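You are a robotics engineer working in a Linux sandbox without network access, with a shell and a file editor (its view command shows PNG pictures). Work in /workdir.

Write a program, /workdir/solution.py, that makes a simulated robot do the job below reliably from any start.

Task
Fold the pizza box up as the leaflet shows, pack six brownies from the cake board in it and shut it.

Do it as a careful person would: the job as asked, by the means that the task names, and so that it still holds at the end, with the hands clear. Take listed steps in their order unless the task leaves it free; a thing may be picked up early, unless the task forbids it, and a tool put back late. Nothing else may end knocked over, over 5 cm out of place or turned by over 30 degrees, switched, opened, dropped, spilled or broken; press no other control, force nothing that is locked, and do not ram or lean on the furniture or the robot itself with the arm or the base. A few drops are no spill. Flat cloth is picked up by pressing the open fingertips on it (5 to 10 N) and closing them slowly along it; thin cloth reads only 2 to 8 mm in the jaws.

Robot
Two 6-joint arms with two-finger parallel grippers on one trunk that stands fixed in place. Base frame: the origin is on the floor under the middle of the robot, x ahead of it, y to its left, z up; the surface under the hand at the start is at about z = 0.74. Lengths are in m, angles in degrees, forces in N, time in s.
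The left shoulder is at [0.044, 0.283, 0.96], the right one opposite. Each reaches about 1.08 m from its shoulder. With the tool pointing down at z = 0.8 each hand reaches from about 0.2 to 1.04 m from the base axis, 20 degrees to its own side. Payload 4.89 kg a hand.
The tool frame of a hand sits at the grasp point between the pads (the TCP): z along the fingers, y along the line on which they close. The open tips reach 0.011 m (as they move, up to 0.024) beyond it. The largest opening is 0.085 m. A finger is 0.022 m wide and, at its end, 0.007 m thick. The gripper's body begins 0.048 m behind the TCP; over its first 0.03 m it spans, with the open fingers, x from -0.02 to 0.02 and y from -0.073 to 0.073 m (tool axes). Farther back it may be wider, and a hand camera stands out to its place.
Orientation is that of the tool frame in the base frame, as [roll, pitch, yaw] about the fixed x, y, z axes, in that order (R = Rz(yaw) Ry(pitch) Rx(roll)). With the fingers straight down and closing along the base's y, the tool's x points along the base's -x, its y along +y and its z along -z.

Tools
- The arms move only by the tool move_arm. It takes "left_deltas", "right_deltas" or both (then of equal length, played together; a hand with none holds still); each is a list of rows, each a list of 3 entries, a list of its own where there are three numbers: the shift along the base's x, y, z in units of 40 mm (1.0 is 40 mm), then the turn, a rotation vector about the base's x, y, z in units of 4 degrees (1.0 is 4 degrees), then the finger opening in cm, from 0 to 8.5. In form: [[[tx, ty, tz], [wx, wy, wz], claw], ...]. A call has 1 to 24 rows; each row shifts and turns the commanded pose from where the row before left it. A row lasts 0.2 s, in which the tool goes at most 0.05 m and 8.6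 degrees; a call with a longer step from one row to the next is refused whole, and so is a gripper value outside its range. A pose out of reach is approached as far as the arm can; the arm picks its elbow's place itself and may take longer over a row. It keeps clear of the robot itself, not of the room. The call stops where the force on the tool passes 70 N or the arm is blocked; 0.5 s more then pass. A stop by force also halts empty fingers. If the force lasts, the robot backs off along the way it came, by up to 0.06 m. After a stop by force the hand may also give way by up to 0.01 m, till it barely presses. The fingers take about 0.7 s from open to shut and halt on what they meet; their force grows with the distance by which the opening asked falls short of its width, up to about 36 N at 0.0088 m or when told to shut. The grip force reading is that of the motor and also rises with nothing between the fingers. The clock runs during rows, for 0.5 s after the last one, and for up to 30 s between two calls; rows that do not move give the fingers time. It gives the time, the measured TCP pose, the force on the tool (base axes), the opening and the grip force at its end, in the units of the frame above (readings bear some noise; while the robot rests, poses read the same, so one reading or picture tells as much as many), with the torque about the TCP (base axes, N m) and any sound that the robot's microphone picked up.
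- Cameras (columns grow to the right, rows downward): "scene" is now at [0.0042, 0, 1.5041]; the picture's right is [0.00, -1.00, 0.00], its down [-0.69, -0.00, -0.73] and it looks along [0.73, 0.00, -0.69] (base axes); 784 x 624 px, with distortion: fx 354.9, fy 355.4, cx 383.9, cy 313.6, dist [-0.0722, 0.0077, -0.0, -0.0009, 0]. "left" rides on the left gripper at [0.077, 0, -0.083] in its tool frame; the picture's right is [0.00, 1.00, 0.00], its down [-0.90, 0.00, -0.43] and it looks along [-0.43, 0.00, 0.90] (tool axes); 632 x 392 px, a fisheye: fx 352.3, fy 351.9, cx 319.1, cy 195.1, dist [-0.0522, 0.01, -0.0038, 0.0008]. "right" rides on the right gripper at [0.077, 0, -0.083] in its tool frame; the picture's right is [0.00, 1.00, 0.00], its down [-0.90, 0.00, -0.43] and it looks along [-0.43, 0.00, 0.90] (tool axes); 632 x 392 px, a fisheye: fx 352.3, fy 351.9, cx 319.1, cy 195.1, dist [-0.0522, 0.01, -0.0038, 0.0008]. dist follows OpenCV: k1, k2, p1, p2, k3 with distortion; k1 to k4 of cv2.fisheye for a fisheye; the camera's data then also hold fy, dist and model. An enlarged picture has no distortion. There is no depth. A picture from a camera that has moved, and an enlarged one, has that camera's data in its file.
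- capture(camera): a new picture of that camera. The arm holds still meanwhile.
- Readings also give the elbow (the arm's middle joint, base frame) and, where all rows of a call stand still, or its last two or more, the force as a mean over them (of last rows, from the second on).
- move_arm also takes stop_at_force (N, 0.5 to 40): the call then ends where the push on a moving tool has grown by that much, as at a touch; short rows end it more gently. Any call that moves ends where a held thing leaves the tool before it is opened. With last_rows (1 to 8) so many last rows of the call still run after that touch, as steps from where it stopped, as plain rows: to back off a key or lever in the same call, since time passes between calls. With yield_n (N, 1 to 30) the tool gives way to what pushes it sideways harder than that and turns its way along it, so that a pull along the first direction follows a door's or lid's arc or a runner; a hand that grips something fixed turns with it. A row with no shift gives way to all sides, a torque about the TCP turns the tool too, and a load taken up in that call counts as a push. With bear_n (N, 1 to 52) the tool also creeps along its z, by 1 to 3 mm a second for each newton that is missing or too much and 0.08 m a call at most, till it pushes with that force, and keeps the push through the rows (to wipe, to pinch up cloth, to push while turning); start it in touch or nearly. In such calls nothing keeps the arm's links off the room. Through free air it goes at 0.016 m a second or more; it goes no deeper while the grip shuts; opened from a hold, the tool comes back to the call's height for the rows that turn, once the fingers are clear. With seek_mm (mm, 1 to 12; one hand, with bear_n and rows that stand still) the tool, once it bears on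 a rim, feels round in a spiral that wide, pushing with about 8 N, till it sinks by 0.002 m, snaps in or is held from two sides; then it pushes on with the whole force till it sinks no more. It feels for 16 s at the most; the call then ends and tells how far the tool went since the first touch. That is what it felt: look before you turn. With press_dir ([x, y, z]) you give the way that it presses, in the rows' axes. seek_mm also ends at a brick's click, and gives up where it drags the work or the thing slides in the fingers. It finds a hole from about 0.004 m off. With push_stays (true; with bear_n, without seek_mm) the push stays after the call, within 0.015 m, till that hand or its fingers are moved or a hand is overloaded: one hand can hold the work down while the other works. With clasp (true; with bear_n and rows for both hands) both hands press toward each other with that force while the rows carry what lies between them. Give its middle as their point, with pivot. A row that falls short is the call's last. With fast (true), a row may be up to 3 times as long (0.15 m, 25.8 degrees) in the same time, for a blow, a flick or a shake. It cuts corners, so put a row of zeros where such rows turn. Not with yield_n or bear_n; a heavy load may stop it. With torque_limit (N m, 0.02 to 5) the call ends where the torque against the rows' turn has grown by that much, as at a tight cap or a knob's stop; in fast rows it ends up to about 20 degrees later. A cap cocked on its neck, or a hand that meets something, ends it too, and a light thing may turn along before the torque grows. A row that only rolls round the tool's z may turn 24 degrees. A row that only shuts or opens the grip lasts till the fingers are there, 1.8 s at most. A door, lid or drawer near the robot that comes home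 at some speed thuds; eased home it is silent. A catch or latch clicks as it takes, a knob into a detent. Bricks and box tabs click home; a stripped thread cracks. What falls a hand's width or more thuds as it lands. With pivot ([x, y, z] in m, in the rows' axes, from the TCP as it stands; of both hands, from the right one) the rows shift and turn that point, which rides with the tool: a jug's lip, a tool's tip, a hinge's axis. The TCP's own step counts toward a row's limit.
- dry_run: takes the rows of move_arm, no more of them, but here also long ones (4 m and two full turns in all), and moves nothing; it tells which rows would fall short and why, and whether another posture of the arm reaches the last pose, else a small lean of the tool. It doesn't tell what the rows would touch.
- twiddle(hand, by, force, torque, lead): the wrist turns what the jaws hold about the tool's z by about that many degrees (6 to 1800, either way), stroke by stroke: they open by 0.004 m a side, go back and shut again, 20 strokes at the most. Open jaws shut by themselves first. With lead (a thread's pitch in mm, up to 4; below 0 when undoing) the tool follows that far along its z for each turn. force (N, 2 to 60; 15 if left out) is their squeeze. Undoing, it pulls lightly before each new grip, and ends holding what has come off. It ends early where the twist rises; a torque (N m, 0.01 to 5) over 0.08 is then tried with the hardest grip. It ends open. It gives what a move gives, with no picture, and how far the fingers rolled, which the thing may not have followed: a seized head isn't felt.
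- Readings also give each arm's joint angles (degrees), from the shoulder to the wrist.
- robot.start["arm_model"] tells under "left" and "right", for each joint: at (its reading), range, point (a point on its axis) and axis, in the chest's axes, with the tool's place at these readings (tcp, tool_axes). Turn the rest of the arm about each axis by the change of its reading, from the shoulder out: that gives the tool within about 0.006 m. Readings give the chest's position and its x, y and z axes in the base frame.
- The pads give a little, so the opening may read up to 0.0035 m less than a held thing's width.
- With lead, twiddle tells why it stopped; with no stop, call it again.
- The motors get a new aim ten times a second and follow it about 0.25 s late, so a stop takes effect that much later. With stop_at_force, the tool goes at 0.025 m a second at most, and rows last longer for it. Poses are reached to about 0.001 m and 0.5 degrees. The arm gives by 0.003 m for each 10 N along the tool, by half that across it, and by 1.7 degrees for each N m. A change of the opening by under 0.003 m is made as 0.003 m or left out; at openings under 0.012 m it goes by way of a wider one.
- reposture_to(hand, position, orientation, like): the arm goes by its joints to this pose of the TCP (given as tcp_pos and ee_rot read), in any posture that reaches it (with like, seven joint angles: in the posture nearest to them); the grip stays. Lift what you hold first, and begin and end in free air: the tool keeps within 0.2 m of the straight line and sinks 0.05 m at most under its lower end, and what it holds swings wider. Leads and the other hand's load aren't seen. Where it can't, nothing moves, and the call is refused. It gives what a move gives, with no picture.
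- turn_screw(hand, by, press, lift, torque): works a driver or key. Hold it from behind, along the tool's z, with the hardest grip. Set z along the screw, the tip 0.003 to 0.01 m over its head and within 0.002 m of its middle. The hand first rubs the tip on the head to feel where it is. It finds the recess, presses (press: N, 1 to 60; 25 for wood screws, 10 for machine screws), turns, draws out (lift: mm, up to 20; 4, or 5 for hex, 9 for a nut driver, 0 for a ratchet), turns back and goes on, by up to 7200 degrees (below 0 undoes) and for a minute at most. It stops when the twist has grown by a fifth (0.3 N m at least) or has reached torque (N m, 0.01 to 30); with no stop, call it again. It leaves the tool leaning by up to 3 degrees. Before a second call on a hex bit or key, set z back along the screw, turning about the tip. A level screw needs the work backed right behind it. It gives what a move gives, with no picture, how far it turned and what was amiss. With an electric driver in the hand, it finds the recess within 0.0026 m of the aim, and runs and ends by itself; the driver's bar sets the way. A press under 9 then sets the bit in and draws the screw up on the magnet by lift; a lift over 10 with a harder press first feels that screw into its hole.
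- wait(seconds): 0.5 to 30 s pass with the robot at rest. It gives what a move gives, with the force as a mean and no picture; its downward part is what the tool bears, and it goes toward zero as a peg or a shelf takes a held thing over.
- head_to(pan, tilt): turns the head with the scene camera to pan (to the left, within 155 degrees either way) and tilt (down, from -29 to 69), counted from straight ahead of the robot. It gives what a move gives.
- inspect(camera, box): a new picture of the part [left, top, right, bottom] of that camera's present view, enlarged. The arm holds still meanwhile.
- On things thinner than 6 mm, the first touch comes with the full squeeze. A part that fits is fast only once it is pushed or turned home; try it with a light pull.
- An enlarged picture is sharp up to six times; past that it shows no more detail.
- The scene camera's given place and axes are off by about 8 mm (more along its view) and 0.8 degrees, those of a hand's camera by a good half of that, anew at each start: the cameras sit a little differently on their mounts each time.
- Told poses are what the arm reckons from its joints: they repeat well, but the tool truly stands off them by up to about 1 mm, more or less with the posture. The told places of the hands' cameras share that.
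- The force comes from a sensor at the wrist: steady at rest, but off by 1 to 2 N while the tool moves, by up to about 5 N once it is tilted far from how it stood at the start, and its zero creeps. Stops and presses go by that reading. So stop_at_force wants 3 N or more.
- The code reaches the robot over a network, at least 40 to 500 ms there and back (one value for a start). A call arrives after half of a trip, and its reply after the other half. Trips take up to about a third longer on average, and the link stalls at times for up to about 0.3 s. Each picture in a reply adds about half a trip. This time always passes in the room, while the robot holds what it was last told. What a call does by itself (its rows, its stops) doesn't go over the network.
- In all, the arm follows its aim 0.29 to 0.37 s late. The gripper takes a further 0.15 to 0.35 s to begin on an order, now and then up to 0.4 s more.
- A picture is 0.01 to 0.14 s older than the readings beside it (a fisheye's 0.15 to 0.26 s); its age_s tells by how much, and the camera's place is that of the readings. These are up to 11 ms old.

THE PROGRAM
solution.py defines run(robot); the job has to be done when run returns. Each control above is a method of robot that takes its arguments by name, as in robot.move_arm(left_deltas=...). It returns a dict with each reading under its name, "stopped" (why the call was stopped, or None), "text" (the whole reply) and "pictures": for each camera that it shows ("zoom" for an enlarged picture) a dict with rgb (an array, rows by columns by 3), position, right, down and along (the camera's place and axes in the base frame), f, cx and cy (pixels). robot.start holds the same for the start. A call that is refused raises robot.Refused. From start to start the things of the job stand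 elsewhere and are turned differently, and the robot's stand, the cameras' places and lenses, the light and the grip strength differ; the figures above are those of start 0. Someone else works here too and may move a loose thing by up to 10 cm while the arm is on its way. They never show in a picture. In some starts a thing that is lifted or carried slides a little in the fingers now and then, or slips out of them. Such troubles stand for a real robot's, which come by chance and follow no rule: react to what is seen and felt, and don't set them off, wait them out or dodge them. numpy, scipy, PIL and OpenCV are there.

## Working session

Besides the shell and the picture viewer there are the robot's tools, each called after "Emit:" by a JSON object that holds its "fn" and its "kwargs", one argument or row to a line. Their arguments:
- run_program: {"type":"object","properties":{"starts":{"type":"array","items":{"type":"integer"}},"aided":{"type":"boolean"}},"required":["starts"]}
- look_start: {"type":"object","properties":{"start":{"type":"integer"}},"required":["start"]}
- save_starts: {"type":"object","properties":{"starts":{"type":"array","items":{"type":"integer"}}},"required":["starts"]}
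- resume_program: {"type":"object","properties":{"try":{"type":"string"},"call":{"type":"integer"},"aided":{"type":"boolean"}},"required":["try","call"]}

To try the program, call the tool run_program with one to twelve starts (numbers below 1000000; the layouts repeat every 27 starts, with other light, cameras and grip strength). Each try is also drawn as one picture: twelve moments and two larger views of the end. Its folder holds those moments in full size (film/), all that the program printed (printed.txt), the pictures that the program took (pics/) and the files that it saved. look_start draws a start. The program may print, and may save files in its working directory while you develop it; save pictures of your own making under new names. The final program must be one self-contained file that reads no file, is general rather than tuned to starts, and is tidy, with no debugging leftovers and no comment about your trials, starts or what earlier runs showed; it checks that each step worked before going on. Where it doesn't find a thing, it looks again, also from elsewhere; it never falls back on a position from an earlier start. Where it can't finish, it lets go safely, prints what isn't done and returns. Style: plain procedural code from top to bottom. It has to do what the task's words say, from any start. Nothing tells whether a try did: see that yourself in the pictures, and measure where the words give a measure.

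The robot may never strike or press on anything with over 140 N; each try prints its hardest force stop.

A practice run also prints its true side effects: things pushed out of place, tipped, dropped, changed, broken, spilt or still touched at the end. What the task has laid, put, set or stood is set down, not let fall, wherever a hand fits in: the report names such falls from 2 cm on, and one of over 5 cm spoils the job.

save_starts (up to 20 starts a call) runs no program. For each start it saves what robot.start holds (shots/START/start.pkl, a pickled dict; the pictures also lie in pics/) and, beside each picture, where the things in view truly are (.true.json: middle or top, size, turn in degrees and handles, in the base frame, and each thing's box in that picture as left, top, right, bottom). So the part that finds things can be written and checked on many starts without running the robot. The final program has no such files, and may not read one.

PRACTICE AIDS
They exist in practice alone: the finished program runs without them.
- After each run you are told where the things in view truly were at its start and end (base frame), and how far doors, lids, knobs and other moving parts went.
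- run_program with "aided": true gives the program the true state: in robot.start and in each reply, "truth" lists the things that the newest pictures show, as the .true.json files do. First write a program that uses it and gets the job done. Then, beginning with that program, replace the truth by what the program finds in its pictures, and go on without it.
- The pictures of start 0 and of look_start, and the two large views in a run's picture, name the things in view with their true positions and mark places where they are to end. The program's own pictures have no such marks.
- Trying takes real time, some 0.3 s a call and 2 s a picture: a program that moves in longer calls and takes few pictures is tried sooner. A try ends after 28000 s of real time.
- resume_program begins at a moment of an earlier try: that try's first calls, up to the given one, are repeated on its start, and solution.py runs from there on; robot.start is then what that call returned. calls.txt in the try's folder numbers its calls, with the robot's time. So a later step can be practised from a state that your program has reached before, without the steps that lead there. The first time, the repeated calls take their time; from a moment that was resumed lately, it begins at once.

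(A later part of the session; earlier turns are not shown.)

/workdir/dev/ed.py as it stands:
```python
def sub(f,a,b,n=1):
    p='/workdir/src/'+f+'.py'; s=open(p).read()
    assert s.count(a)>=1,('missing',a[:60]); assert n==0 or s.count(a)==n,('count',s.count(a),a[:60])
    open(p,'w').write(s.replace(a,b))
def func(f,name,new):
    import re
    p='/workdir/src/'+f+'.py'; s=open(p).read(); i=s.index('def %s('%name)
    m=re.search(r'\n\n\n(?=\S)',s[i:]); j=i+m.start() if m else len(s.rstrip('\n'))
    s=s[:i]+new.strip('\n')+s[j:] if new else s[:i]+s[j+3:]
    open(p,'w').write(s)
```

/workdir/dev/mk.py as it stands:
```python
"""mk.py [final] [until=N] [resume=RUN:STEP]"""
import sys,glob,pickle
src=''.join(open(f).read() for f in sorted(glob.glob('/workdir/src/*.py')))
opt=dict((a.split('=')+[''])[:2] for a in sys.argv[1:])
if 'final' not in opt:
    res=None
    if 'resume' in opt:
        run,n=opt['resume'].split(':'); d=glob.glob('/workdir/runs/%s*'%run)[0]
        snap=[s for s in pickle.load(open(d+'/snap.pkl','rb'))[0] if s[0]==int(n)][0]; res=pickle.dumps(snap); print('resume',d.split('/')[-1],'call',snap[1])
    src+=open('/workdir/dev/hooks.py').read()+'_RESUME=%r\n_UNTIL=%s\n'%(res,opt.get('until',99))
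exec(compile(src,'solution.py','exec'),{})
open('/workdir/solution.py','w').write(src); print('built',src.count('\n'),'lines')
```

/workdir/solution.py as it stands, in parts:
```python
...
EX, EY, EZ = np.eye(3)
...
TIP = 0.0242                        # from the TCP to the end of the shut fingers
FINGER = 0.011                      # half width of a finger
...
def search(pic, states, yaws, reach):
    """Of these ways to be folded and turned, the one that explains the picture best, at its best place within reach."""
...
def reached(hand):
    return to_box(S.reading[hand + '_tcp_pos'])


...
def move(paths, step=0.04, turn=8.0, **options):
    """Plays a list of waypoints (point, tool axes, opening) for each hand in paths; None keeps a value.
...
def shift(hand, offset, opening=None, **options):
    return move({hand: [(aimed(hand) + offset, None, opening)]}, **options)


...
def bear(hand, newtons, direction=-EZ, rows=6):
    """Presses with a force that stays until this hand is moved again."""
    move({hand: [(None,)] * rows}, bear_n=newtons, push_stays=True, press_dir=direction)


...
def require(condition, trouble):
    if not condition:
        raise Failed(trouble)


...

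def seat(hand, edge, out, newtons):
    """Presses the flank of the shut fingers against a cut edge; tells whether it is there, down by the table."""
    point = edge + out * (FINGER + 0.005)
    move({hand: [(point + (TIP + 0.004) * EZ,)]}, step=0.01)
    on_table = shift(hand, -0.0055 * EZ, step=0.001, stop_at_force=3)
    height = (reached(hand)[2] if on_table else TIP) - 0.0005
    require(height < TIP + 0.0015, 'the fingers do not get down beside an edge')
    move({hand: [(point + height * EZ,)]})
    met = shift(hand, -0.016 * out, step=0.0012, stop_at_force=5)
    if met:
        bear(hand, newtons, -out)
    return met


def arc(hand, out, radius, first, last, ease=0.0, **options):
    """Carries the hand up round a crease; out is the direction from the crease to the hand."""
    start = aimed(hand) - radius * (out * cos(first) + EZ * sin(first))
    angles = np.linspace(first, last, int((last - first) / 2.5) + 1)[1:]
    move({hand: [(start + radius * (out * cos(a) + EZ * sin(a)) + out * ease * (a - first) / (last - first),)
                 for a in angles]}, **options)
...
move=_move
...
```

```bash
cd /workdir && python3 - <<'E'
import re,glob,numpy as np
v=[]
for d in sorted(glob.glob('runs/07[126]_*')):
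    L=[re.sub(r' +',' ',l).replace('[ ','[').replace(' ]',']') for l in open(d+'/log.txt') if ' m ' in l and 'lift_front' in l]
    for i,l in enumerate(L):
        if '/arc' in l and '/seat' in L[i-1]:
            P=lambda s:[list(map(float,g.split())) for g in re.search(r'r\[([^\]]*)\] F\[([^\]]*)\]',s).groups()]
            v.append((d[14:],'STOP' in L[i-4],P(L[i-4])[0][2],P(L[i-2])[0][0],P(L[i-2])[0][2],P(L[i-1])[1][0],P(l)[1][0]))
print(' '.join('%s%s:%.1f,%.1f,%.1f,%.0f,%.0f'%x for x in v).replace('True','T').replace('False','-'))
E
python3 - <<'E'
exec(open('/workdir/dev/ed.py').read())
func('d_tray','seat','''def seat(hand, edge, out, newtons):
    """Presses the flank of the shut fingers against a cut edge; tells whether it is there, down by the table.

    What stops them short of the card is the table's own edge, and they try again a little higher.
    """
    point = edge + out * (FINGER + 0.005)
    move({hand: [(point + (TIP + 0.004) * EZ,)]}, step=0.01)
    on_table = shift(hand, -0.008 * EZ, step=0.001, stop_at_force=3)
    height = min(reached(hand)[2], TIP + 0.01) - 0.0005 if on_table else TIP - 0.0005
    require(height < TIP + 0.0015, 'the fingers do not get down beside an edge')
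    for climb in (0, 0.0008, 0.0016):
        move({hand: [(point + (height + climb) * EZ,)]})
        met = shift(hand, -0.016 * out, step=0.0012, stop_at_force=5)
        if (point - reached(hand)) @ out > 0.0033:
            break
    if met:
        bear(hand, newtons, -out, 12)
    return met
''')
sub('d_tray',"height = min(reached(hand)[2], TIP + 0.01) - 0.0005 if on_table else TIP - 0.0005","height = (reached(hand)[2] if on_table else TIP) - 0.0005")
E
python3 dev/mk.py until=6 && grep -n -A18 '^def seat' solution.py
```

```text
108-:23.8,-100.5,23.5,-12,-10 109-:24.1,-101.6,24.0,-12,-10 110-:23.3,-103.9,23.6,-10,-10 110T:23.2,-104.2,23.3,-14,-11 111T:23.7,-101.9,23.8,-11,-9 112T:23.9,-102.9,23.8,-11,-10 113-:24.5,-101.2,24.3,-11,-8 114T:24.3,-102.1,24.5,-10,-12 70-:24.0,-102.8,24.6,-9,-10 115-:24.1,-99.4,24.7,-10,-1 115T:23.8,-100.2,24.0,-13,-11 116T:23.9,-102.6,23.9,-10,-10 117-:23.9,-101.6,24.0,-10,-11 117-:23.6,-101.3,23.7,-15,-11 118T:23.7,-100.6,23.7,-11,-11 119-:23.5,-100.9,24.2,-10,-10 119-:22.4,-102.8,23.9,-16,-10 120T:23.8,-101.2,23.8,-11,-10 121T:23.7,-101.6,23.6,-12,-11 122T:24.5,-100.1,24.4,-12,-10 124-:23.8,-101.8,24.1,-9,-10 125T:23.9,-101.3,24.0,-11,-11 126T:23.6,-101.6,23.8,-11,-9 127-:23.8,-102.1,24.2,-10,-11 128-:24.3,-101.5,24.3,-10,-11 133T:23.9,-102.0,24.1,-12,-10 134T:24.1,-101.9,24.1,-10,-10 213T:23.9,-103.3,23.8,-12,-8 224T:23.7,-102.8,23.8,-13,-9 237T:23.7,-101.0,23.7,-12,-7 238T:23.9,-100.9,24.0,-11,-9 239T:23.9,-100.5,23.9,-10,-11 252T:24.2,-101.3,24.1,-11,-10
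built 1608 lines
821:def seat(hand, edge, out, newtons):
822-    """Presses the flank of the shut fingers against a cut edge; tells whether it is there, down by the table.
823-
824-    What stops them short of the card is the table's own edge, and they try again a little higher.
825-    """
826-    point = edge + out * (FINGER + 0.005)
827-    move({hand: [(point + (TIP + 0.004) * EZ,)]}, step=0.01)
828-    on_table = shift(hand, -0.008 * EZ, step=0.001, stop_at_force=3)
829-    height = (reached(hand)[2] if on_table else TIP) - 0.0005
830-    require(height < TIP + 0.0015, 'the fingers do not get down beside an edge')
831-    for climb in (0, 0.0008, 0.0016):
832-        move({hand: [(point + (height + climb) * EZ,)]})
833-        met = shift(hand, -0.016 * out, step=0.0012, stop_at_force=5)
834-        if (point - reached(hand)) @ out > 0.0033:
835-            break
836-    if met:
837-        bear(hand, newtons, -out, 12)
838-    return met
839-
```

```bash
cd /workdir && python3 dev/mk.py until=6 && grep -n -A18 '^def seat' solution.py && ls runs | tail -3
```

```text
built 1608 lines
821:def seat(hand, edge, out, newtons):
822-    """Presses the flank of the shut fingers against a cut edge; tells whether it is there, down by the table.
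823-
824-    What stops them short of the card is the table's own edge, and they try again a little higher.
825-    """
826-    point = edge + out * (FINGER + 0.005)
827-    move({hand: [(point + (TIP + 0.004) * EZ,)]}, step=0.01)
828-    on_table = shift(hand, -0.008 * EZ, step=0.001, stop_at_force=3)
829-    height = (reached(hand)[2] if on_table else TIP) - 0.0005
830-    require(height < TIP + 0.0015, 'the fingers do not get down beside an edge')
831-    for climb in (0, 0.0008, 0.0016):
832-        move({hand: [(point + (height + climb) * EZ,)]})
833-        met = shift(hand, -0.016 * out, step=0.0012, stop_at_force=5)
834-        if (point - reached(hand)) @ out > 0.0033:
835-            break
836-    if met:
837-        bear(hand, newtons, -out, 12)
838-    return met
839-
076_start238
076_start239
076_start252
```

Emit:
{"fn": "run_program", "kwargs": {
  "starts": [133,238,115,109,114,111,108,124,122],
  "aided": true
}}

```text
start 133: the program ran to its end; ended at 175 s after 99 calls; force stops 0; side effects: none; picture: runs/077_start133/film.png
truly, at the start (base frame, m): pizza box middle [0.786, 0.216, 0.741], turned -21.0 degrees; brownie middle [0.624, -0.092, 0.76], turned -84.0 degrees; pizza box inside top [0.786, 0.218, 0.742], turned -21.0 degrees; brownie middle [0.704, -0.089, 0.76], turned -88.0 degrees; brownie middle [0.707, -0.167, 0.76], turned -88.0 degrees; brownie middle [0.787, -0.164, 0.76], turned -88.0 degrees; brownie middle [0.784, -0.086, 0.76], turned -84.0 degrees; brownie middle [0.627, -0.17, 0.76], turned -90.0 degrees; pizza box left side middle [0.671, 0.261, 0.741], turned to 0.0 degrees (shut 90.0, open 0.0); pizza box left back ear middle [0.712, 0.365, 0.741], turned to 0.0 degrees (shut 90.0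, open 0.0); pizza box left front ear middle [0.631, 0.156, 0.741], turned to -0.0 degrees (shut 90.0, open 0.0); pizza box front wall middle [0.745, 0.112, 0.741], turned to -0.0 degrees (shut 90.0, open 0.0); pizza box back wall middle [0.826, 0.321, 0.741], turned to -0.0 degrees (shut 90.0, open 0.0); pizza box wall top middle [0.734, 0.085, 0.741], turned to -0.0 degrees (shut 90.0, open 0.0); pizza box left lid wing middle [0.761, 0.465, 0.741], turned to 0.0 degrees (shut 90.0, open 0.0); pizza box inner wall middle [0.724, 0.058, 0.741], turned to -0.0 degrees (shut 90.0, open 0.0)
truly, at the end (base frame, m): pizza box middle [0.706, 0.187, 0.741], turned 3.0 degrees; brownie middle [0.624, -0.092, 0.76], turned -84.0 degrees; pizza box inside top [0.706, 0.188, 0.743], turned 3.0 degrees; brownie middle [0.704, -0.089, 0.76], turned -88.0 degrees; brownie middle [0.707, -0.167, 0.76], turned -88.0 degrees; brownie middle [0.787, -0.164, 0.76], turned -88.0 degrees; brownie middle [0.784, -0.086, 0.76], turned -84.0 degrees; brownie middle [0.627, -0.17, 0.76], turned -90.0 degrees; pizza box right side middle [0.805, 0.192, 0.767], turned to 83.2 degrees (shut 90.0, open 0.0); pizza box right back ear middle [0.816, 0.299, 0.765], turned to -34.6 degrees (shut 90.0, open 0.0); pizza box front wall middle [0.711, 0.075, 0.741], turned to 0.0 degrees (shut 90.0, open 0.0); pizza box left side middle [0.607, 0.182, 0.767], turned to 83.5 degrees (shut 90.0, open 0.0); pizza box wall top middle [0.713, 0.046, 0.741], turned to -0.0 degrees (shut 90.0, open 0.0); pizza box left front ear middle [0.595, 0.075, 0.765], turned to -35.1 degrees (shut 90.0, open 0.0); pizza box right front ear middle [0.827, 0.086, 0.765], turned to -34.6 degrees (shut 90.0, open 0.0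); pizza box inner wall middle [0.714, 0.017, 0.741], turned to -0.0 degrees (shut 90.0, open 0.0)
truly, parts that move: pizza box left side turns from 90 (shut) to 0 (open) degrees: 0 at the start, 0 to 161 on the way, 83.5 at the end; pizza box left back ear turns from 90 (shut) to 0 (open) degrees: 0 at the start, -73.9 to 0.1 on the way, -35.2 at the end; pizza box left front ear turns from 90 (shut) to 0 (open) degrees: -0 at the start, -74 to -0 on the way, -35.1 at the end; pizza box front wall turns from 90 (shut) to 0 (open) degrees: -0 at the start, -0 to -0 on the way, 0 at the end; pizza box back wall turns from 90 (shut) to 0 (open) degrees: -0 at the start, -0 to -0 on the way, 0 at the end; pizza box wall top turns from 90 (shut) to 0 (open) degrees: -0 at the start, -0 to -0 on the way, -0 at the end; pizza box left lid wing turns from 90 (shut) to 0 (open) degrees: 0 at the start, 0 to 0 on the way, 0 at the end; pizza box inner wall turns from 90 (shut) to 0 (open) degrees: -0 at the start, -0 to -0 on the way, -0 at the end
The box is folded, packed with six brownies and shut.

start 238: the program ran to its end; ended at 214 s after 120 calls; force stops 0; side effects: none; picture: runs/077_start238/film.png
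truly, at the start (base frame, m): pizza box middle [0.731, 0.206, 0.741], turned -11.0 degrees; brownie middle [0.647, -0.065, 0.76], turned -87.0 degrees; pizza box inside top [0.731, 0.207, 0.742], turned -11.0 degrees; brownie middle [0.726, -0.144, 0.76], turned -91.0 degrees; brownie middle [0.646, -0.143, 0.76], turned -92.0 degrees; brownie middle [0.806, -0.145, 0.76], turned -91.0 degrees; brownie middle [0.807, -0.067, 0.76], turned -87.0 degrees; brownie middle [0.727, -0.066, 0.76], turned -91.0 degrees; pizza box left side middle [0.611, 0.23, 0.741], turned to 0.0 degrees (shut 90.0, open 0.0); folded teal t-shirt middle [0.735, -0.35, 0.771], turned -89.0 degrees; pizza box left front ear middle [0.589, 0.12, 0.741], turned to -0.0 degrees (shut 90.0, open 0.0); pizza box front wall middle [0.709, 0.096, 0.741], turned to -0.0 degrees (shut 90.0, open 0.0); pizza box wall top middle [0.703, 0.067, 0.741], turned to -0.0 degrees (shut 90.0, open 0.0); folded teal t-shirt middle [0.745, -0.346, 0.75], turned -91.0 degrees; pizza box left back ear middle [0.633, 0.339, 0.741], turned to 0.0 degrees (shut 90.0, open 0.0); pizza box back wall middle [0.753, 0.316, 0.741], turned to -0.0 degrees (shut 90.0, open 0.0)
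truly, at the end (base frame, m): pizza box middle [0.708, 0.204, 0.741], turned 0.0 degrees; brownie middle [0.647, -0.065, 0.76], turned -87.0 degrees; pizza box inside top [0.708, 0.206, 0.743], turned 0.0 degrees; brownie middle [0.726, -0.144, 0.76], turned -91.0 degrees; brownie middle [0.646, -0.143, 0.76], turned -92.0 degrees; brownie middle [0.806, -0.145, 0.76], turned -91.0 degrees; brownie middle [0.807, -0.067, 0.76], turned -87.0 degrees; brownie middle [0.727, -0.066, 0.76], turned -91.0 degrees; pizza box right side middle [0.806, 0.205, 0.768], turned to 84.2 degrees (shut 90.0, open 0.0); pizza box right back ear middle [0.822, 0.311, 0.766], turned to -36.0 degrees (shut 90.0, open 0.0); pizza box front wall middle [0.708, 0.092, 0.741], turned to 0.0 degrees (shut 90.0, open 0.0); pizza box left side middle [0.609, 0.204, 0.768], turned to 84.5 degrees (shut 90.0, open 0.0); pizza box wall top middle [0.709, 0.063, 0.741], turned to -0.0 degrees (shut 90.0, open 0.0); pizza box left front ear middle [0.592, 0.097, 0.766], turned to -36.6 degrees (shut 90.0, open 0.0); pizza box right front ear middle [0.824, 0.099, 0.766], turned to -36.0 degrees (shut 90.0, open 0.0); pizza box inner wall middle [0.709, 0.034, 0.741], turned to -0.0 degrees (shut 90.0, open 0.0)
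truly, parts that move: pizza box left side turns from 90 (shut) to 0 (open) degrees: 0 at the start, 0 to 161.9 on the way, 84.5 at the end; pizza box left front ear turns from 90 (shut) to 0 (open) degrees: -0 at the start, -76.6 to 0.1 on the way, -36.6 at the end; pizza box front wall turns from 90 (shut) to 0 (open) degrees: -0 at the start, -0 to -0 on the way, 0 at the end; pizza box wall top turns from 90 (shut) to 0 (open) degrees: -0 at the start, -0 to -0 on the way, -0 at the end; pizza box left back ear turns from 90 (shut) to 0 (open) degrees: 0 at the start, -77.4 to 0 on the way, -36.8 at the end; pizza box back wall turns from 90 (shut) to 0 (open) degrees: -0 at the start, -0 to -0 on the way, 0 at the end; pizza box left lid wing turns from 90 (shut) to 0 (open) degrees: 0 at the start, 0 to 0 on the way, 0 at the end; pizza box lid flap turns from 90 (shut) to 0 (open) degrees: 0 at the start, 0 to 0 on the way, 0 at the end
The box is folded, packed with six brownies and shut.

start 115: the program ran to its end; ended at 248 s after 147 calls; force stops 0; side effects: none; picture: runs/077_start115/film.png
truly, at the start (base frame, m): pizza box middle [0.785, 0.186, 0.741], turned -14.0 degrees; brownie middle [0.705, -0.18, 0.76], turned -89.0 degrees; pizza box inside top [0.785, 0.188, 0.742], turned -14.0 degrees; brownie middle [0.625, -0.182, 0.76], turned -90.0 degrees; brownie middle [0.623, -0.104, 0.76], turned -85.0 degrees; brownie middle [0.703, -0.102, 0.76], turned -89.0 degrees; brownie middle [0.785, -0.178, 0.76], turned -89.0 degrees; brownie middle [0.783, -0.1, 0.76], turned -85.0 degrees; pizza box left front ear middle [0.638, 0.109, 0.741], turned to -0.0 degrees (shut 90.0, open 0.0); pizza box left side middle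 [0.666, 0.217, 0.741], turned to 0.0 degrees (shut 90.0, open 0.0); pizza box left back ear middle [0.694, 0.325, 0.741], turned to 0.0 degrees (shut 90.0, open 0.0); folded teal t-shirt middle [0.735, -0.35, 0.771], turned -89.0 degrees; cake board middle [0.704, -0.141, 0.745], turned -89.0 degrees; folded teal t-shirt middle [0.745, -0.346, 0.75], turned -91.0 degrees; pizza box front wall middle [0.757, 0.078, 0.741], turned to -0.0 degrees (shut 90.0, open 0.0); pizza box wall top middle [0.75, 0.05, 0.741], turned to -0.0 degrees (shut 90.0, open 0.0)
truly, at the end (base frame, m): pizza box middle [0.71, 0.184, 0.741], turned 2.0 degrees; brownie middle [0.705, -0.18, 0.76], turned -89.0 degrees; pizza box inside top [0.71, 0.185, 0.743], turned 2.0 degrees; brownie middle [0.625, -0.182, 0.76], turned -90.0 degrees; brownie middle [0.623, -0.104, 0.76], turned -85.0 degrees; brownie middle [0.703, -0.102, 0.76], turned -89.0 degrees; brownie middle [0.785, -0.178, 0.76], turned -89.0 degrees; brownie middle [0.783, -0.1, 0.76], turned -85.0 degrees; pizza box right side middle [0.809, 0.187, 0.767], turned to 83.1 degrees (shut 90.0, open 0.0); pizza box right back ear middle [0.822, 0.293, 0.765], turned to -34.3 degrees (shut 90.0, open 0.0); pizza box left side middle [0.611, 0.181, 0.767], turned to 83.4 degrees (shut 90.0, open 0.0); pizza box front wall middle [0.713, 0.072, 0.741], turned to 0.0 degrees (shut 90.0, open 0.0); pizza box left front ear middle [0.597, 0.074, 0.765], turned to -34.6 degrees (shut 90.0, open 0.0); pizza box wall top middle [0.714, 0.043, 0.741], turned to -0.0 degrees (shut 90.0, open 0.0); pizza box right front ear middle [0.829, 0.08, 0.765], turned to -34.3 degrees (shut 90.0, open 0.0); pizza box inner wall middle [0.715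, 0.014, 0.741], turned to -0.0 degrees (shut 90.0, open 0.0)
truly, parts that move: pizza box left front ear turns from 90 (shut) to 0 (open) degrees: -0 at the start, -73.2 to -0 on the way, -34.6 at the end; pizza box left side turns from 90 (shut) to 0 (open) degrees: 0 at the start, 0 to 160.7 on the way, 83.4 at the end; pizza box left back ear turns from 90 (shut) to 0 (open) degrees: 0 at the start, -73.2 to 0 on the way, -34.6 at the end; pizza box front wall turns from 90 (shut) to 0 (open) degrees: -0 at the start, -0 to -0 on the way, 0 at the end; pizza box wall top turns from 90 (shut) to 0 (open) degrees: -0 at the start, -0 to -0 on the way, -0 at the end; pizza box left lid wing turns from 90 (shut) to 0 (open) degrees: 0 at the start, 0 to 0 on the way, 0 at the end; pizza box lid flap turns from 90 (shut) to 0 (open) degrees: 0 at the start, 0 to 0 on the way, 0 at the end; pizza box lid turns from 90 (shut) to 0 (open) degrees: 0 at the start, 0 to 0 on the way, -0 at the end
The box is folded, packed with six brownies and shut.

start 109: the program ran to its end; ended at 166 s after 103 calls; force stops 0; side effects: none; picture: runs/077_start109/film.png
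truly, at the start (base frame, m): pizza box middle [0.798, 0.13, 0.741], turned 15.0 degrees; brownie middle [0.637, -0.247, 0.76], turned -101.0 degrees; pizza box inside top [0.798, 0.131, 0.742], turned 15.0 degrees; brownie middle [0.729, -0.184, 0.76], turned -100.0 degrees; brownie middle [0.794, -0.274, 0.76], turned -100.0 degrees; brownie middle [0.716, -0.261, 0.76], turned -100.0 degrees; brownie middle [0.807, -0.197, 0.76], turned -96.0 degrees; brownie middle [0.65, -0.17, 0.76], turned -96.0 degrees; pizza box left back ear middle [0.651, 0.206, 0.741], turned to 0.0 degrees (shut 90.0, open 0.0); pizza box left side middle [0.679, 0.098, 0.741], turned to 0.0 degrees (shut 90.0, open 0.0); pizza box left lid wing middle [0.631, 0.316, 0.741], turned to 0.0 degrees (shut 90.0, open 0.0); folded teal t-shirt middle [0.735, -0.449, 0.771], turned -89.0 degrees; pizza box left front ear middle [0.709, -0.01, 0.741], turned to -0.0 degrees (shut 90.0, open 0.0); folded teal t-shirt middle [0.745, -0.445, 0.75], turned -91.0 degrees; cake board middle [0.722, -0.222, 0.745], turned -100.0 degrees; pizza box back wall middle [0.769, 0.238, 0.741], turned to -0.0 degrees (shut 90.0, open 0.0)
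truly, at the end (base frame, m): pizza box middle [0.71, 0.173, 0.741], turned 3.0 degrees; brownie middle [0.637, -0.247, 0.76], turned -101.0 degrees; pizza box inside top [0.71, 0.175, 0.743], turned 3.0 degrees; brownie middle [0.729, -0.184, 0.76], turned -100.0 degrees; brownie middle [0.794, -0.274, 0.76], turned -100.0 degrees; brownie middle [0.716, -0.261, 0.76], turned -100.0 degrees; brownie middle [0.807, -0.197, 0.76], turned -96.0 degrees; brownie middle [0.65, -0.17, 0.76], turned -96.0 degrees; pizza box right side middle [0.809, 0.178, 0.767], turned to 83.0 degrees (shut 90.0, open 0.0); pizza box right back ear middle [0.82, 0.285, 0.765], turned to -34.4 degrees (shut 90.0, open 0.0); pizza box left side middle [0.611, 0.169, 0.767], turned to 83.6 degrees (shut 90.0, open 0.0); pizza box front wall middle [0.715, 0.061, 0.741], turned to 0.0 degrees (shut 90.0, open 0.0); pizza box wall top middle [0.716, 0.032, 0.741], turned to -0.0 degrees (shut 90.0, open 0.0); pizza box left front ear middle [0.598, 0.062, 0.765], turned to -36.4 degrees (shut 90.0, open 0.0); pizza box right front ear middle [0.83, 0.072, 0.765], turned to -34.4 degrees (shut 90.0, open 0.0); pizza box inner wall middle [0.717, 0.004, 0.741], turned to -0.0 degrees (shut 90.0, open 0.0)
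truly, parts that move: pizza box left back ear turns from 90 (shut) to 0 (open) degrees: 0 at the start, -76.5 to 0 on the way, -36.5 at the end; pizza box left side turns from 90 (shut) to 0 (open) degrees: 0 at the start, 0 to 161.7 on the way, 83.6 at the end; pizza box left lid wing turns from 90 (shut) to 0 (open) degrees: 0 at the start, 0 to 0 on the way, 0 at the end; pizza box left front ear turns from 90 (shut) to 0 (open) degrees: -0 at the start, -76.6 to -0 on the way, -36.4 at the end; pizza box back wall turns from 90 (shut) to 0 (open) degrees: -0 at the start, -0 to -0 on the way, 0 at the end; pizza box lid flap turns from 90 (shut) to 0 (open) degrees: 0 at the start, 0 to 0 on the way, 0 at the end; pizza box lid turns from 90 (shut) to 0 (open) degrees: 0 at the start, 0 to 0 on the way, 0 at the end; pizza box front wall turns from 90 (shut) to 0 (open) degrees: -0 at the start, -0 to -0 on the way, 0 at the end
The box is folded, packed with six brownies and shut.

start 114: the program ran to its end; ended at 166 s after 86 calls; force stops 0; side effects: none; picture: runs/077_start114/film.png
truly, at the start (base frame, m): pizza box middle [0.77, 0.166, 0.741], turned -30.0 degrees; brownie middle [0.804, -0.133, 0.76], turned -87.0 degrees; pizza box inside top [0.771, 0.168, 0.742], turned -30.0 degrees; brownie middle [0.644, -0.132, 0.76], turned -86.0 degrees; brownie middle [0.724, -0.21, 0.76], turned -91.0 degrees; brownie middle [0.804, -0.211, 0.76], turned -90.0 degrees; brownie middle [0.724, -0.132, 0.76], turned -90.0 degrees; brownie middle [0.644, -0.21, 0.76], turned -92.0 degrees; pizza box left front ear middle [0.608, 0.13, 0.741], turned to -0.0 degrees (shut 90.0, open 0.0); cake board middle [0.724, -0.171,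 0.745], turned -90.0 degrees; folded teal t-shirt middle [0.735, -0.4, 0.771], turned -89.0 degrees; pizza box left side middle [0.663, 0.228, 0.741], turned to 0.0 degrees (shut 90.0, open 0.0); folded teal t-shirt middle [0.745, -0.396, 0.75], turned -91.0 degrees; pizza box wall top middle [0.7, 0.044, 0.741], turned to -0.0 degrees (shut 90.0, open 0.0); pizza box front wall middle [0.714, 0.069, 0.741], turned to -0.0 degrees (shut 90.0, open 0.0); pizza box inner wall middle [0.685, 0.019, 0.741], turned to -0.0 degrees (shut 90.0, open 0.0)
truly, at the end (base frame, m): pizza box middle [0.709, 0.183, 0.741], turned 1.0 degrees; brownie middle [0.804, -0.133, 0.76], turned -87.0 degrees; pizza box inside top [0.709, 0.184, 0.743], turned 1.0 degrees; brownie middle [0.644, -0.132, 0.76], turned -86.0 degrees; brownie middle [0.724, -0.21, 0.76], turned -91.0 degrees; brownie middle [0.804, -0.211, 0.76], turned -90.0 degrees; brownie middle [0.724, -0.132, 0.76], turned -90.0 degrees; brownie middle [0.644, -0.21, 0.76], turned -92.0 degrees; pizza box right side middle [0.809, 0.184, 0.767], turned to 83.5 degrees (shut 90.0, open 0.0); pizza box right back ear middle [0.823, 0.291, 0.765], turned to -33.9 degrees (shut 90.0, open 0.0); pizza box left side middle [0.61, 0.182, 0.767], turned to 84.1 degrees (shut 90.0, open 0.0); pizza box front wall middle [0.711, 0.071, 0.741], turned to 0.0 degrees (shut 90.0, open 0.0); pizza box left front ear middle [0.595, 0.075, 0.765], turned to -35.3 degrees (shut 90.0, open 0.0); pizza box wall top middle [0.711, 0.042, 0.741], turned to -0.0 degrees (shut 90.0, open 0.0); pizza box right front ear middle [0.826, 0.077, 0.765], turned to -33.9 degrees (shut 90.0, open 0.0); pizza box inner wall middle [0.711, 0.013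, 0.741], turned to -0.0 degrees (shut 90.0, open 0.0)
truly, parts that move: pizza box left front ear turns from 90 (shut) to 0 (open) degrees: -0 at the start, -73.6 to -0 on the way, -35.3 at the end; pizza box left side turns from 90 (shut) to 0 (open) degrees: 0 at the start, 0 to 161 on the way, 84.1 at the end; pizza box wall top turns from 90 (shut) to 0 (open) degrees: -0 at the start, -0 to -0 on the way, -0 at the end; pizza box front wall turns from 90 (shut) to 0 (open) degrees: -0 at the start, -0 to -0 on the way, 0 at the end; pizza box inner wall turns from 90 (shut) to 0 (open) degrees: -0 at the start, -0 to -0 on the way, -0 at the end; pizza box left lid wing turns from 90 (shut) to 0 (open) degrees: 0 at the start, 0 to 0 on the way, 0 at the end; pizza box left back ear turns from 90 (shut) to 0 (open) degrees: 0 at the start, -73.6 to 0 on the way, -35.3 at the end; pizza box right front ear turns from 90 (shut) to 0 (open) degrees: -0 at the start, -66.8 to -0 on the way, -33.9 at the end
The box is folded, packed with six brownies and shut.

start 111: the program ran to its end; ended at 158 s after 99 calls; force stops 0; side effects: none; picture: runs/077_start111/film.png
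truly, at the start (base frame, m): pizza box middle [0.75, 0.19, 0.741], turned 8.0 degrees; brownie middle [0.688, -0.129, 0.76], turned -95.0 degrees; pizza box inside top [0.749, 0.191, 0.742], turned 8.0 degrees; brownie middle [0.768, -0.135, 0.76], turned -94.0 degrees; brownie middle [0.614, -0.046, 0.76], turned -90.0 degrees; brownie middle [0.774, -0.057, 0.76], turned -91.0 degrees; brownie middle [0.694, -0.052, 0.76], turned -94.0 degrees; brownie middle [0.609, -0.124, 0.76], turned -96.0 degrees; pizza box left side middle [0.628, 0.172, 0.741], turned to 0.0 degrees (shut 90.0, open 0.0); pizza box left back ear middle [0.613, 0.283, 0.741], turned to 0.0 degrees (shut 90.0, open 0.0); pizza box back wall middle [0.734, 0.301, 0.741], turned to -0.0 degrees (shut 90.0, open 0.0); pizza box left front ear middle [0.644, 0.061, 0.741], turned to -0.0 degrees (shut 90.0, open 0.0); pizza box front wall middle [0.765, 0.079, 0.741], turned to -0.0 degrees (shut 90.0, open 0.0); pizza box wall top middle [0.77, 0.05, 0.741], turned to -0.0 degrees (shut 90.0, open 0.0); pizza box right side middle [0.871, 0.207, 0.741], turned to 0.0 degrees (shut 90.0, open 0.0); pizza box inner wall middle [0.774, 0.022, 0.741], turned to -0.0 degrees (shut 90.0, open 0.0)
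truly, at the end (base frame, m): pizza box middle [0.707, 0.218, 0.741], turned 3.0 degrees; brownie middle [0.688, -0.129, 0.76], turned -95.0 degrees; pizza box inside top [0.707, 0.219, 0.743], turned 3.0 degrees; brownie middle [0.768, -0.135, 0.76], turned -94.0 degrees; brownie middle [0.614, -0.046, 0.76], turned -90.0 degrees; brownie middle [0.774, -0.057, 0.76], turned -91.0 degrees; brownie middle [0.694, -0.052, 0.76], turned -94.0 degrees; brownie middle [0.609, -0.124, 0.76], turned -96.0 degrees; pizza box right side middle [0.806, 0.223, 0.767], turned to 83.0 degrees (shut 90.0, open 0.0); pizza box right back ear middle [0.817, 0.33, 0.765], turned to -34.4 degrees (shut 90.0, open 0.0); pizza box front wall middle [0.712, 0.106, 0.741], turned to 0.0 degrees (shut 90.0, open 0.0); pizza box left side middle [0.607, 0.213, 0.767], turned to 83.0 degrees (shut 90.0, open 0.0); pizza box wall top middle [0.713, 0.077, 0.741], turned to -0.0 degrees (shut 90.0, open 0.0); pizza box left front ear middle [0.596, 0.106, 0.765], turned to -34.5 degrees (shut 90.0, open 0.0); pizza box right front ear middle [0.828, 0.117, 0.765], turned to -34.4 degrees (shut 90.0, open 0.0); pizza box inner wall middle [0.715, 0.048, 0.741], turned to -0.0 degrees (shut 90.0, open 0.0)
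truly, parts that move: pizza box left side turns from 90 (shut) to 0 (open) degrees: 0 at the start, 0 to 161 on the way, 83 at the end; pizza box left back ear turns from 90 (shut) to 0 (open) degrees: 0 at the start, -73.7 to 0 on the way, -34.6 at the end; pizza box back wall turns from 90 (shut) to 0 (open) degrees: -0 at the start, -0 to -0 on the way, 0 at the end; pizza box left front ear turns from 90 (shut) to 0 (open) degrees: -0 at the start, -73.7 to 0.1 on the way, -34.5 at the end; pizza box front wall turns from 90 (shut) to 0 (open) degrees: -0 at the start, -0 to -0 on the way, 0 at the end; pizza box wall top turns from 90 (shut) to 0 (open) degrees: -0 at the start, -0 to -0 on the way, -0 at the end; pizza box right side turns from 90 (shut) to 0 (open) degrees: 0 at the start, 0 to 160.7 on the way, 83 at the end; pizza box inner wall turns from 90 (shut) to 0 (open) degrees: -0 at the start, -0 to -0 on the way, -0 at the end
The box is folded, packed with six brownies and shut.

start 108: the program ran to its end; ended at 199 s after 119 calls; force stops 0; side effects: none; picture: runs/077_start108/film.png
truly, at the start (base frame, m): pizza box middle [0.789, 0.133, 0.741], turned -18.0 degrees; brownie middle [0.786, -0.273, 0.76], turned -98.0 degrees; pizza box inside top [0.79, 0.134, 0.742], turned -18.0 degrees; brownie middle [0.795, -0.195, 0.76], turned -97.0 degrees; brownie middle [0.716, -0.185, 0.76], turned -93.0 degrees; brownie middle [0.874, -0.205, 0.76], turned -93.0 degrees; brownie middle [0.706, -0.263, 0.76], turned -99.0 degrees; brownie middle [0.865, -0.282, 0.76], turned -97.0 degrees; pizza box left side middle [0.672, 0.171, 0.741], turned to 0.0 degrees (shut 90.0, open 0.0); pizza box left back ear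 middle [0.707, 0.276, 0.741], turned to 0.0 degrees (shut 90.0, open 0.0); pizza box left front ear middle [0.638, 0.064, 0.741], turned to -0.0 degrees (shut 90.0, open 0.0); folded teal t-shirt middle [0.785, -0.45, 0.771], turned -89.0 degrees; pizza box back wall middle [0.824, 0.239, 0.741], turned to -0.0 degrees (shut 90.0, open 0.0); pizza box front wall middle [0.754, 0.026, 0.741], turned to -0.0 degrees (shut 90.0, open 0.0); pizza box wall top middle [0.745, -0.002, 0.741], turned to -0.0 degrees (shut 90.0, open 0.0); pizza box left lid wing middle [0.751, 0.38, 0.741], turned to 0.0 degrees (shut 90.0, open 0.0)
truly, at the end (base frame, m): pizza box middle [0.71, 0.179, 0.741], turned 2.0 degrees; brownie middle [0.786, -0.273, 0.76], turned -98.0 degrees; pizza box inside top [0.71, 0.18, 0.743], turned 2.0 degrees; brownie middle [0.795, -0.195, 0.76], turned -97.0 degrees; brownie middle [0.716, -0.185, 0.76], turned -93.0 degrees; brownie middle [0.874, -0.205, 0.76], turned -93.0 degrees; brownie middle [0.706, -0.263, 0.76], turned -99.0 degrees; brownie middle [0.865, -0.282, 0.76], turned -97.0 degrees; pizza box right side middle [0.809, 0.182, 0.767], turned to 82.9 degrees (shut 90.0, open 0.0); pizza box right back ear middle [0.821, 0.289, 0.765], turned to -34.0 degrees (shut 90.0, open 0.0); pizza box left side middle [0.61, 0.175, 0.767], turned to 82.2 degrees (shut 90.0, open 0.0); pizza box front wall middle [0.714, 0.067, 0.741], turned to 0.0 degrees (shut 90.0, open 0.0); pizza box left front ear middle [0.598, 0.068, 0.765], turned to -34.1 degrees (shut 90.0, open 0.0); pizza box wall top middle [0.715, 0.038, 0.741], turned to -0.0 degrees (shut 90.0, open 0.0); pizza box right front ear middle [0.829, 0.076, 0.765], turned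 to -34.0 degrees (shut 90.0, open 0.0); pizza box inner wall middle [0.716, 0.009, 0.741], turned to -0.0 degrees (shut 90.0, open 0.0)
truly, parts that move: pizza box left side turns from 90 (shut) to 0 (open) degrees: 0 at the start, -0.2 to 160.6 on the way, 82.2 at the end; pizza box left back ear turns from 90 (shut) to 0 (open) degrees: 0 at the start, -72.3 to 0.2 on the way, -34.1 at the end; pizza box left front ear turns from 90 (shut) to 0 (open) degrees: -0 at the start, -72.4 to 0.4 on the way, -34.1 at the end; pizza box back wall turns from 90 (shut) to 0 (open) degrees: -0 at the start, -0 to -0 on the way, 0 at the end; pizza box front wall turns from 90 (shut) to 0 (open) degrees: -0 at the start, -0 to -0 on the way, 0 at the end; pizza box wall top turns from 90 (shut) to 0 (open) degrees: -0 at the start, -0 to -0 on the way, -0 at the end; pizza box left lid wing turns from 90 (shut) to 0 (open) degrees: 0 at the start, 0 to 0 on the way, 0 at the end; pizza box inner wall turns from 90 (shut) to 0 (open) degrees: -0 at the start, -0 to -0 on the way, -0 at the end
The box is folded, packed with six brownies and shut.

start 124: the program ran to its end; ended at 222 s after 106 calls; force stops 0; side effects: none; picture: runs/077_start124/film.png
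truly, at the start (base frame, m): pizza box middle [0.794, 0.219, 0.741], turned -14.0 degrees; brownie middle [0.806, -0.036, 0.76], turned -98.0 degrees; pizza box inside top [0.795, 0.22, 0.742], turned -14.0 degrees; brownie middle [0.795, -0.114, 0.76], turned -98.0 degrees; brownie middle [0.885, -0.047, 0.76], turned -94.0 degrees; brownie middle [0.716, -0.103, 0.76], turned -99.0 degrees; brownie middle [0.875, -0.124, 0.76], turned -98.0 degrees; brownie middle [0.727, -0.026, 0.76], turned -94.0 degrees; pizza box left side middle [0.675, 0.247, 0.741], turned to -0.0 degrees (shut 90.0, open 0.0); pizza box left back ear middle [0.701, 0.355, 0.741], turned to 0.0 degrees (shut 90.0, open 0.0); pizza box left front ear middle [0.649, 0.138, 0.741], turned to -0.0 degrees (shut 90.0, open 0.0); pizza box back wall middle [0.82, 0.327, 0.741], turned to -0.0 degrees (shut 90.0, open 0.0); pizza box front wall middle [0.768, 0.11, 0.741], turned to -0.0 degrees (shut 90.0, open 0.0); pizza box wall top middle [0.761, 0.081, 0.741], turned to -0.0 degrees (shut 90.0, open 0.0); pizza box left lid wing middle [0.737, 0.462, 0.741], turned to 0.0 degrees (shut 90.0, open 0.0); pizza box inner wall middle [0.755, 0.053, 0.741], turned to -0.0 degrees (shut 90.0, open 0.0)
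truly, at the end (base frame, m): pizza box middle [0.717, 0.242, 0.741], turned 3.0 degrees; brownie middle [0.806, -0.036, 0.76], turned -98.0 degrees; pizza box inside top [0.717, 0.243, 0.743], turned 3.0 degrees; brownie middle [0.795, -0.114, 0.76], turned -98.0 degrees; brownie middle [0.885, -0.047, 0.76], turned -94.0 degrees; brownie middle [0.716, -0.103, 0.76], turned -99.0 degrees; brownie middle [0.875, -0.124, 0.76], turned -98.0 degrees; brownie middle [0.727, -0.026, 0.76], turned -94.0 degrees; pizza box right side middle [0.816, 0.247, 0.768], turned to 84.8 degrees (shut 90.0, open 0.0); pizza box right back ear middle [0.827, 0.354, 0.766], turned to -34.8 degrees (shut 90.0, open 0.0); pizza box left side middle [0.619, 0.237, 0.768], turned to 85.3 degrees (shut 90.0, open 0.0); pizza box front wall middle [0.723, 0.13, 0.741], turned to 0.0 degrees (shut 90.0, open 0.0); pizza box left front ear middle [0.608, 0.13, 0.766], turned to -35.1 degrees (shut 90.0, open 0.0); pizza box wall top middle [0.724, 0.101, 0.741], turned to 0.0 degrees (shut 90.0, open 0.0); pizza box right front ear middle [0.838, 0.141, 0.766], turned to -34.8 degrees (shut 90.0, open 0.0); pizza box inner wall middle [0.726, 0.072, 0.741], turned to 0.0 degrees (shut 90.0, open 0.0)
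truly, parts that move: pizza box left side turns from 90 (shut) to 0 (open) degrees: -0 at the start, -2 to 160.5 on the way, 85.3 at the end; pizza box left back ear turns from 90 (shut) to 0 (open) degrees: 0 at the start, -72.5 to 0 on the way, -35.1 at the end; pizza box left front ear turns from 90 (shut) to 0 (open) degrees: -0 at the start, -72.6 to 0.1 on the way, -35.1 at the end; pizza box back wall turns from 90 (shut) to 0 (open) degrees: -0 at the start, -0.1 to -0 on the way, 0 at the end; pizza box front wall turns from 90 (shut) to 0 (open) degrees: -0 at the start, -0 to -0 on the way, 0 at the end; pizza box wall top turns from 90 (shut) to 0 (open) degrees: -0 at the start, -0 to -0 on the way, 0 at the end; pizza box left lid wing turns from 90 (shut) to 0 (open) degrees: 0 at the start, -0.5 to 0 on the way, -0.5 at the end; pizza box inner wall turns from 90 (shut) to 0 (open) degrees: -0 at the start, -0 to -0 on the way, 0 at the end
The box is folded, packed with six brownies and shut.

start 122: the program ran to its end; ended at 216 s after 131 calls; force stops 0; side effects: none; picture: runs/077_start122/film.png
truly, at the start (base frame, m): pizza box middle [0.772, 0.221, 0.741], turned 9.0 degrees; brownie middle [0.764, -0.07, 0.76], turned -89.0 degrees; pizza box inside top [0.772, 0.222, 0.742], turned 9.0 degrees; brownie middle [0.684, -0.072, 0.76], turned -85.0 degrees; brownie middle [0.686, -0.15, 0.76], turned -90.0 degrees; brownie middle [0.766, -0.148, 0.76], turned -89.0 degrees; brownie middle [0.846, -0.146, 0.76], turned -89.0 degrees; brownie middle [0.844, -0.068, 0.76], turned -85.0 degrees; pizza box left side middle [0.651, 0.202, 0.741], turned to 0.0 degrees (shut 90.0, open 0.0); folded teal t-shirt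 middle [0.735, -0.349, 0.771], turned -89.0 degrees; pizza box left back ear middle [0.634, 0.312, 0.741], turned to 0.0 degrees (shut 90.0, open 0.0); folded teal t-shirt middle [0.745, -0.345, 0.75], turned -91.0 degrees; pizza box left front ear middle [0.668, 0.092, 0.741], turned to -0.0 degrees (shut 90.0, open 0.0); pizza box back wall middle [0.755, 0.332, 0.741], turned to -0.0 degrees (shut 90.0, open 0.0); pizza box left lid wing middle [0.626, 0.424, 0.741], turned to 0.0 degrees (shut 90.0, open 0.0); pizza box front wall middle [0.789, 0.11, 0.741], turned to -0.0 degrees (shut 90.0, open 0.0)
truly, at the end (base frame, m): pizza box middle [0.712, 0.199, 0.741], turned 2.0 degrees; brownie middle [0.764, -0.07, 0.76], turned -89.0 degrees; pizza box inside top [0.712, 0.2, 0.743], turned 2.0 degrees; brownie middle [0.684, -0.072, 0.76], turned -85.0 degrees; brownie middle [0.686, -0.15, 0.76], turned -90.0 degrees; brownie middle [0.766, -0.148, 0.76], turned -89.0 degrees; brownie middle [0.846, -0.146, 0.76], turned -89.0 degrees; brownie middle [0.844, -0.068, 0.76], turned -85.0 degrees; pizza box right side middle [0.812, 0.203, 0.767], turned to 83.1 degrees (shut 90.0, open 0.0); pizza box right back ear middle [0.824, 0.31, 0.765], turned to -34.9 degrees (shut 90.0, open 0.0); pizza box left side middle [0.613, 0.195, 0.767], turned to 82.9 degrees (shut 90.0, open 0.0); pizza box front wall middle [0.717, 0.087, 0.741], turned to 0.0 degrees (shut 90.0, open 0.0); pizza box left front ear middle [0.601, 0.087, 0.765], turned to -33.8 degrees (shut 90.0, open 0.0); pizza box wall top middle [0.718, 0.058, 0.741], turned to -0.0 degrees (shut 90.0, open 0.0); pizza box right front ear middle [0.833, 0.097, 0.765], turned to -34.9 degrees (shut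 90.0, open 0.0); pizza box inner wall middle [0.719, 0.029, 0.741], turned to -0.0 degrees (shut 90.0, open 0.0)
truly, parts that move: pizza box left side turns from 90 (shut) to 0 (open) degrees: 0 at the start, 0 to 160.6 on the way, 82.9 at the end; pizza box left back ear turns from 90 (shut) to 0 (open) degrees: 0 at the start, -72.6 to 0 on the way, -34.2 at the end; pizza box left front ear turns from 90 (shut) to 0 (open) degrees: -0 at the start, -72.7 to 0.1 on the way, -33.8 at the end; pizza box back wall turns from 90 (shut) to 0 (open) degrees: -0 at the start, -0 to -0 on the way, 0 at the end; pizza box left lid wing turns from 90 (shut) to 0 (open) degrees: 0 at the start, 0 to 0 on the way, 0 at the end; pizza box front wall turns from 90 (shut) to 0 (open) degrees: -0 at the start, -0 to -0 on the way, 0 at the end; pizza box lid flap turns from 90 (shut) to 0 (open) degrees: 0 at the start, 0 to 0 on the way, 0 at the end; pizza box lid turns from 90 (shut) to 0 (open) degrees: 0 at the start, 0 to 0 on the way, 0 at the end
The box is folded, packed with six brownies and shut.
```

```bash
cd /workdir && cat > dev/seats2.py <<'E'
import re,glob,sys
for run in sys.argv[1:]:
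  for d in sorted(glob.glob(f'runs/{run}_*')):
    L=[re.sub(r' +',' ',l).replace('[ ','[').replace(' ]',']') for l in open(d+'/log.txt') if ' m ' in l and 'fold_side' in l or l.startswith('FAIL')]
    P=lambda s:[list(map(float,g.split())) for g in re.search(r'l\[([^\]]*)\] F\[([^\]]*)\]',s).groups()]
    out=[]
    for i,l in enumerate(L):
        if l.startswith('FAIL'): out.append('FAIL')
        elif '/arc' in l and '/seat' in L[i-1] and P(l)[0][2]<55:
            j=i-1
            while '/seat' in L[j-1]: j-=1
            seat=L[j:i]; mets=seat[3:-1:2]
            out.append('%s%s%s b%.1f/%.1f F%.0f,%.0f %s'%('n' if P(l)[0][0]<0 else 'f','T' if 'STOP' in seat[1] else '-',','.join('%.1f/%.1f'%(abs(P(m)[0][0]),P(m)[0][2]) for m in mets),abs(P(seat[-1])[0][0]),P(seat[-1])[0][2],abs(P(seat[-1])[1][0]),P(seat[-1])[1][2],'OK' if abs(P(l)[1][0])>3 else 'x'))
    print(d[14:]); [print('    ',o) for o in out]
E
python3 dev/seats2.py 077
```

```text
108
     n-158.3/23.8 b155.0/23.6 F16,6 x
     n-158.9/23.9 b156.6/23.9 F17,2 x
     n-158.7/23.3 b157.1/22.8 F18,4 OK
     fT160.8/23.3 b160.0/24.5 F16,1 x
     fT160.5/23.6 b158.9/25.6 F17,1 OK
109
     nT159.3/23.7 b156.2/23.6 F16,8 x
     nT159.9/23.5 b159.0/24.0 F18,6 OK
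     fT160.4/23.6 b159.3/24.1 F15,-0 OK
111
     n-159.2/24.1 b155.8/24.1 F14,4 OK
     fT160.0/24.0 b159.2/25.4 F17,0 OK
114
     nT159.2/23.2 b156.3/23.3 F12,5 OK
     fT160.1/22.6 b159.2/23.8 F14,0 OK
115
     nT165.2/22.7,159.5/23.1 b155.8/23.1 F14,5 x
     nT162.5/23.2,164.0/23.0,158.8/23.5 b157.5/23.6 F17,3 x
     nT162.7/23.1,162.0/23.2,159.1/23.2 b157.1/23.4 F20,4 x
     nT162.2/23.3,164.0/23.1,160.2/23.1 b158.8/23.3 F21,4 OK
     fT159.7/22.9 b158.8/23.5 F15,1 x
     fT159.5/23.0 b157.9/24.9 F17,2 OK
122
     nT158.5/23.8 b154.0/24.0 F14,5 x
     nT164.0/24.0,165.1/23.8,158.3/24.3 b156.9/24.3 F17,6 x
     nT161.8/23.8,163.6/23.9,163.0/23.9 b157.6/24.0 F20,7 OK
     fT160.7/23.7 b159.9/25.1 F16,0 x
     fT160.3/23.7 b159.3/25.9 F17,1 OK
124
     n-158.0/22.3 b152.4/21.8 F13,-1 OK
     fT160.5/24.5 b159.4/26.0 F17,0 x
     fT160.0/24.5 b158.5/26.4 F20,0 OK
133
     n-160.1/24.1 b156.5/24.3 F14,4 OK
     fT159.5/24.4 b158.3/25.8 F15,-0 OK
238
     n-163.4/23.9,159.6/24.2 b155.2/24.5 F15,5 x
     nT162.7/24.3,163.4/24.3,158.7/24.2 b157.2/24.5 F18,2 x
     nT162.5/24.2,164.1/24.1,159.1/24.8 b157.1/24.4 F19,3 OK
     fT160.1/24.4 b159.3/26.3 F17,0 x
     fT161.1/24.5 b160.1/26.5 F16,1 OK
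```

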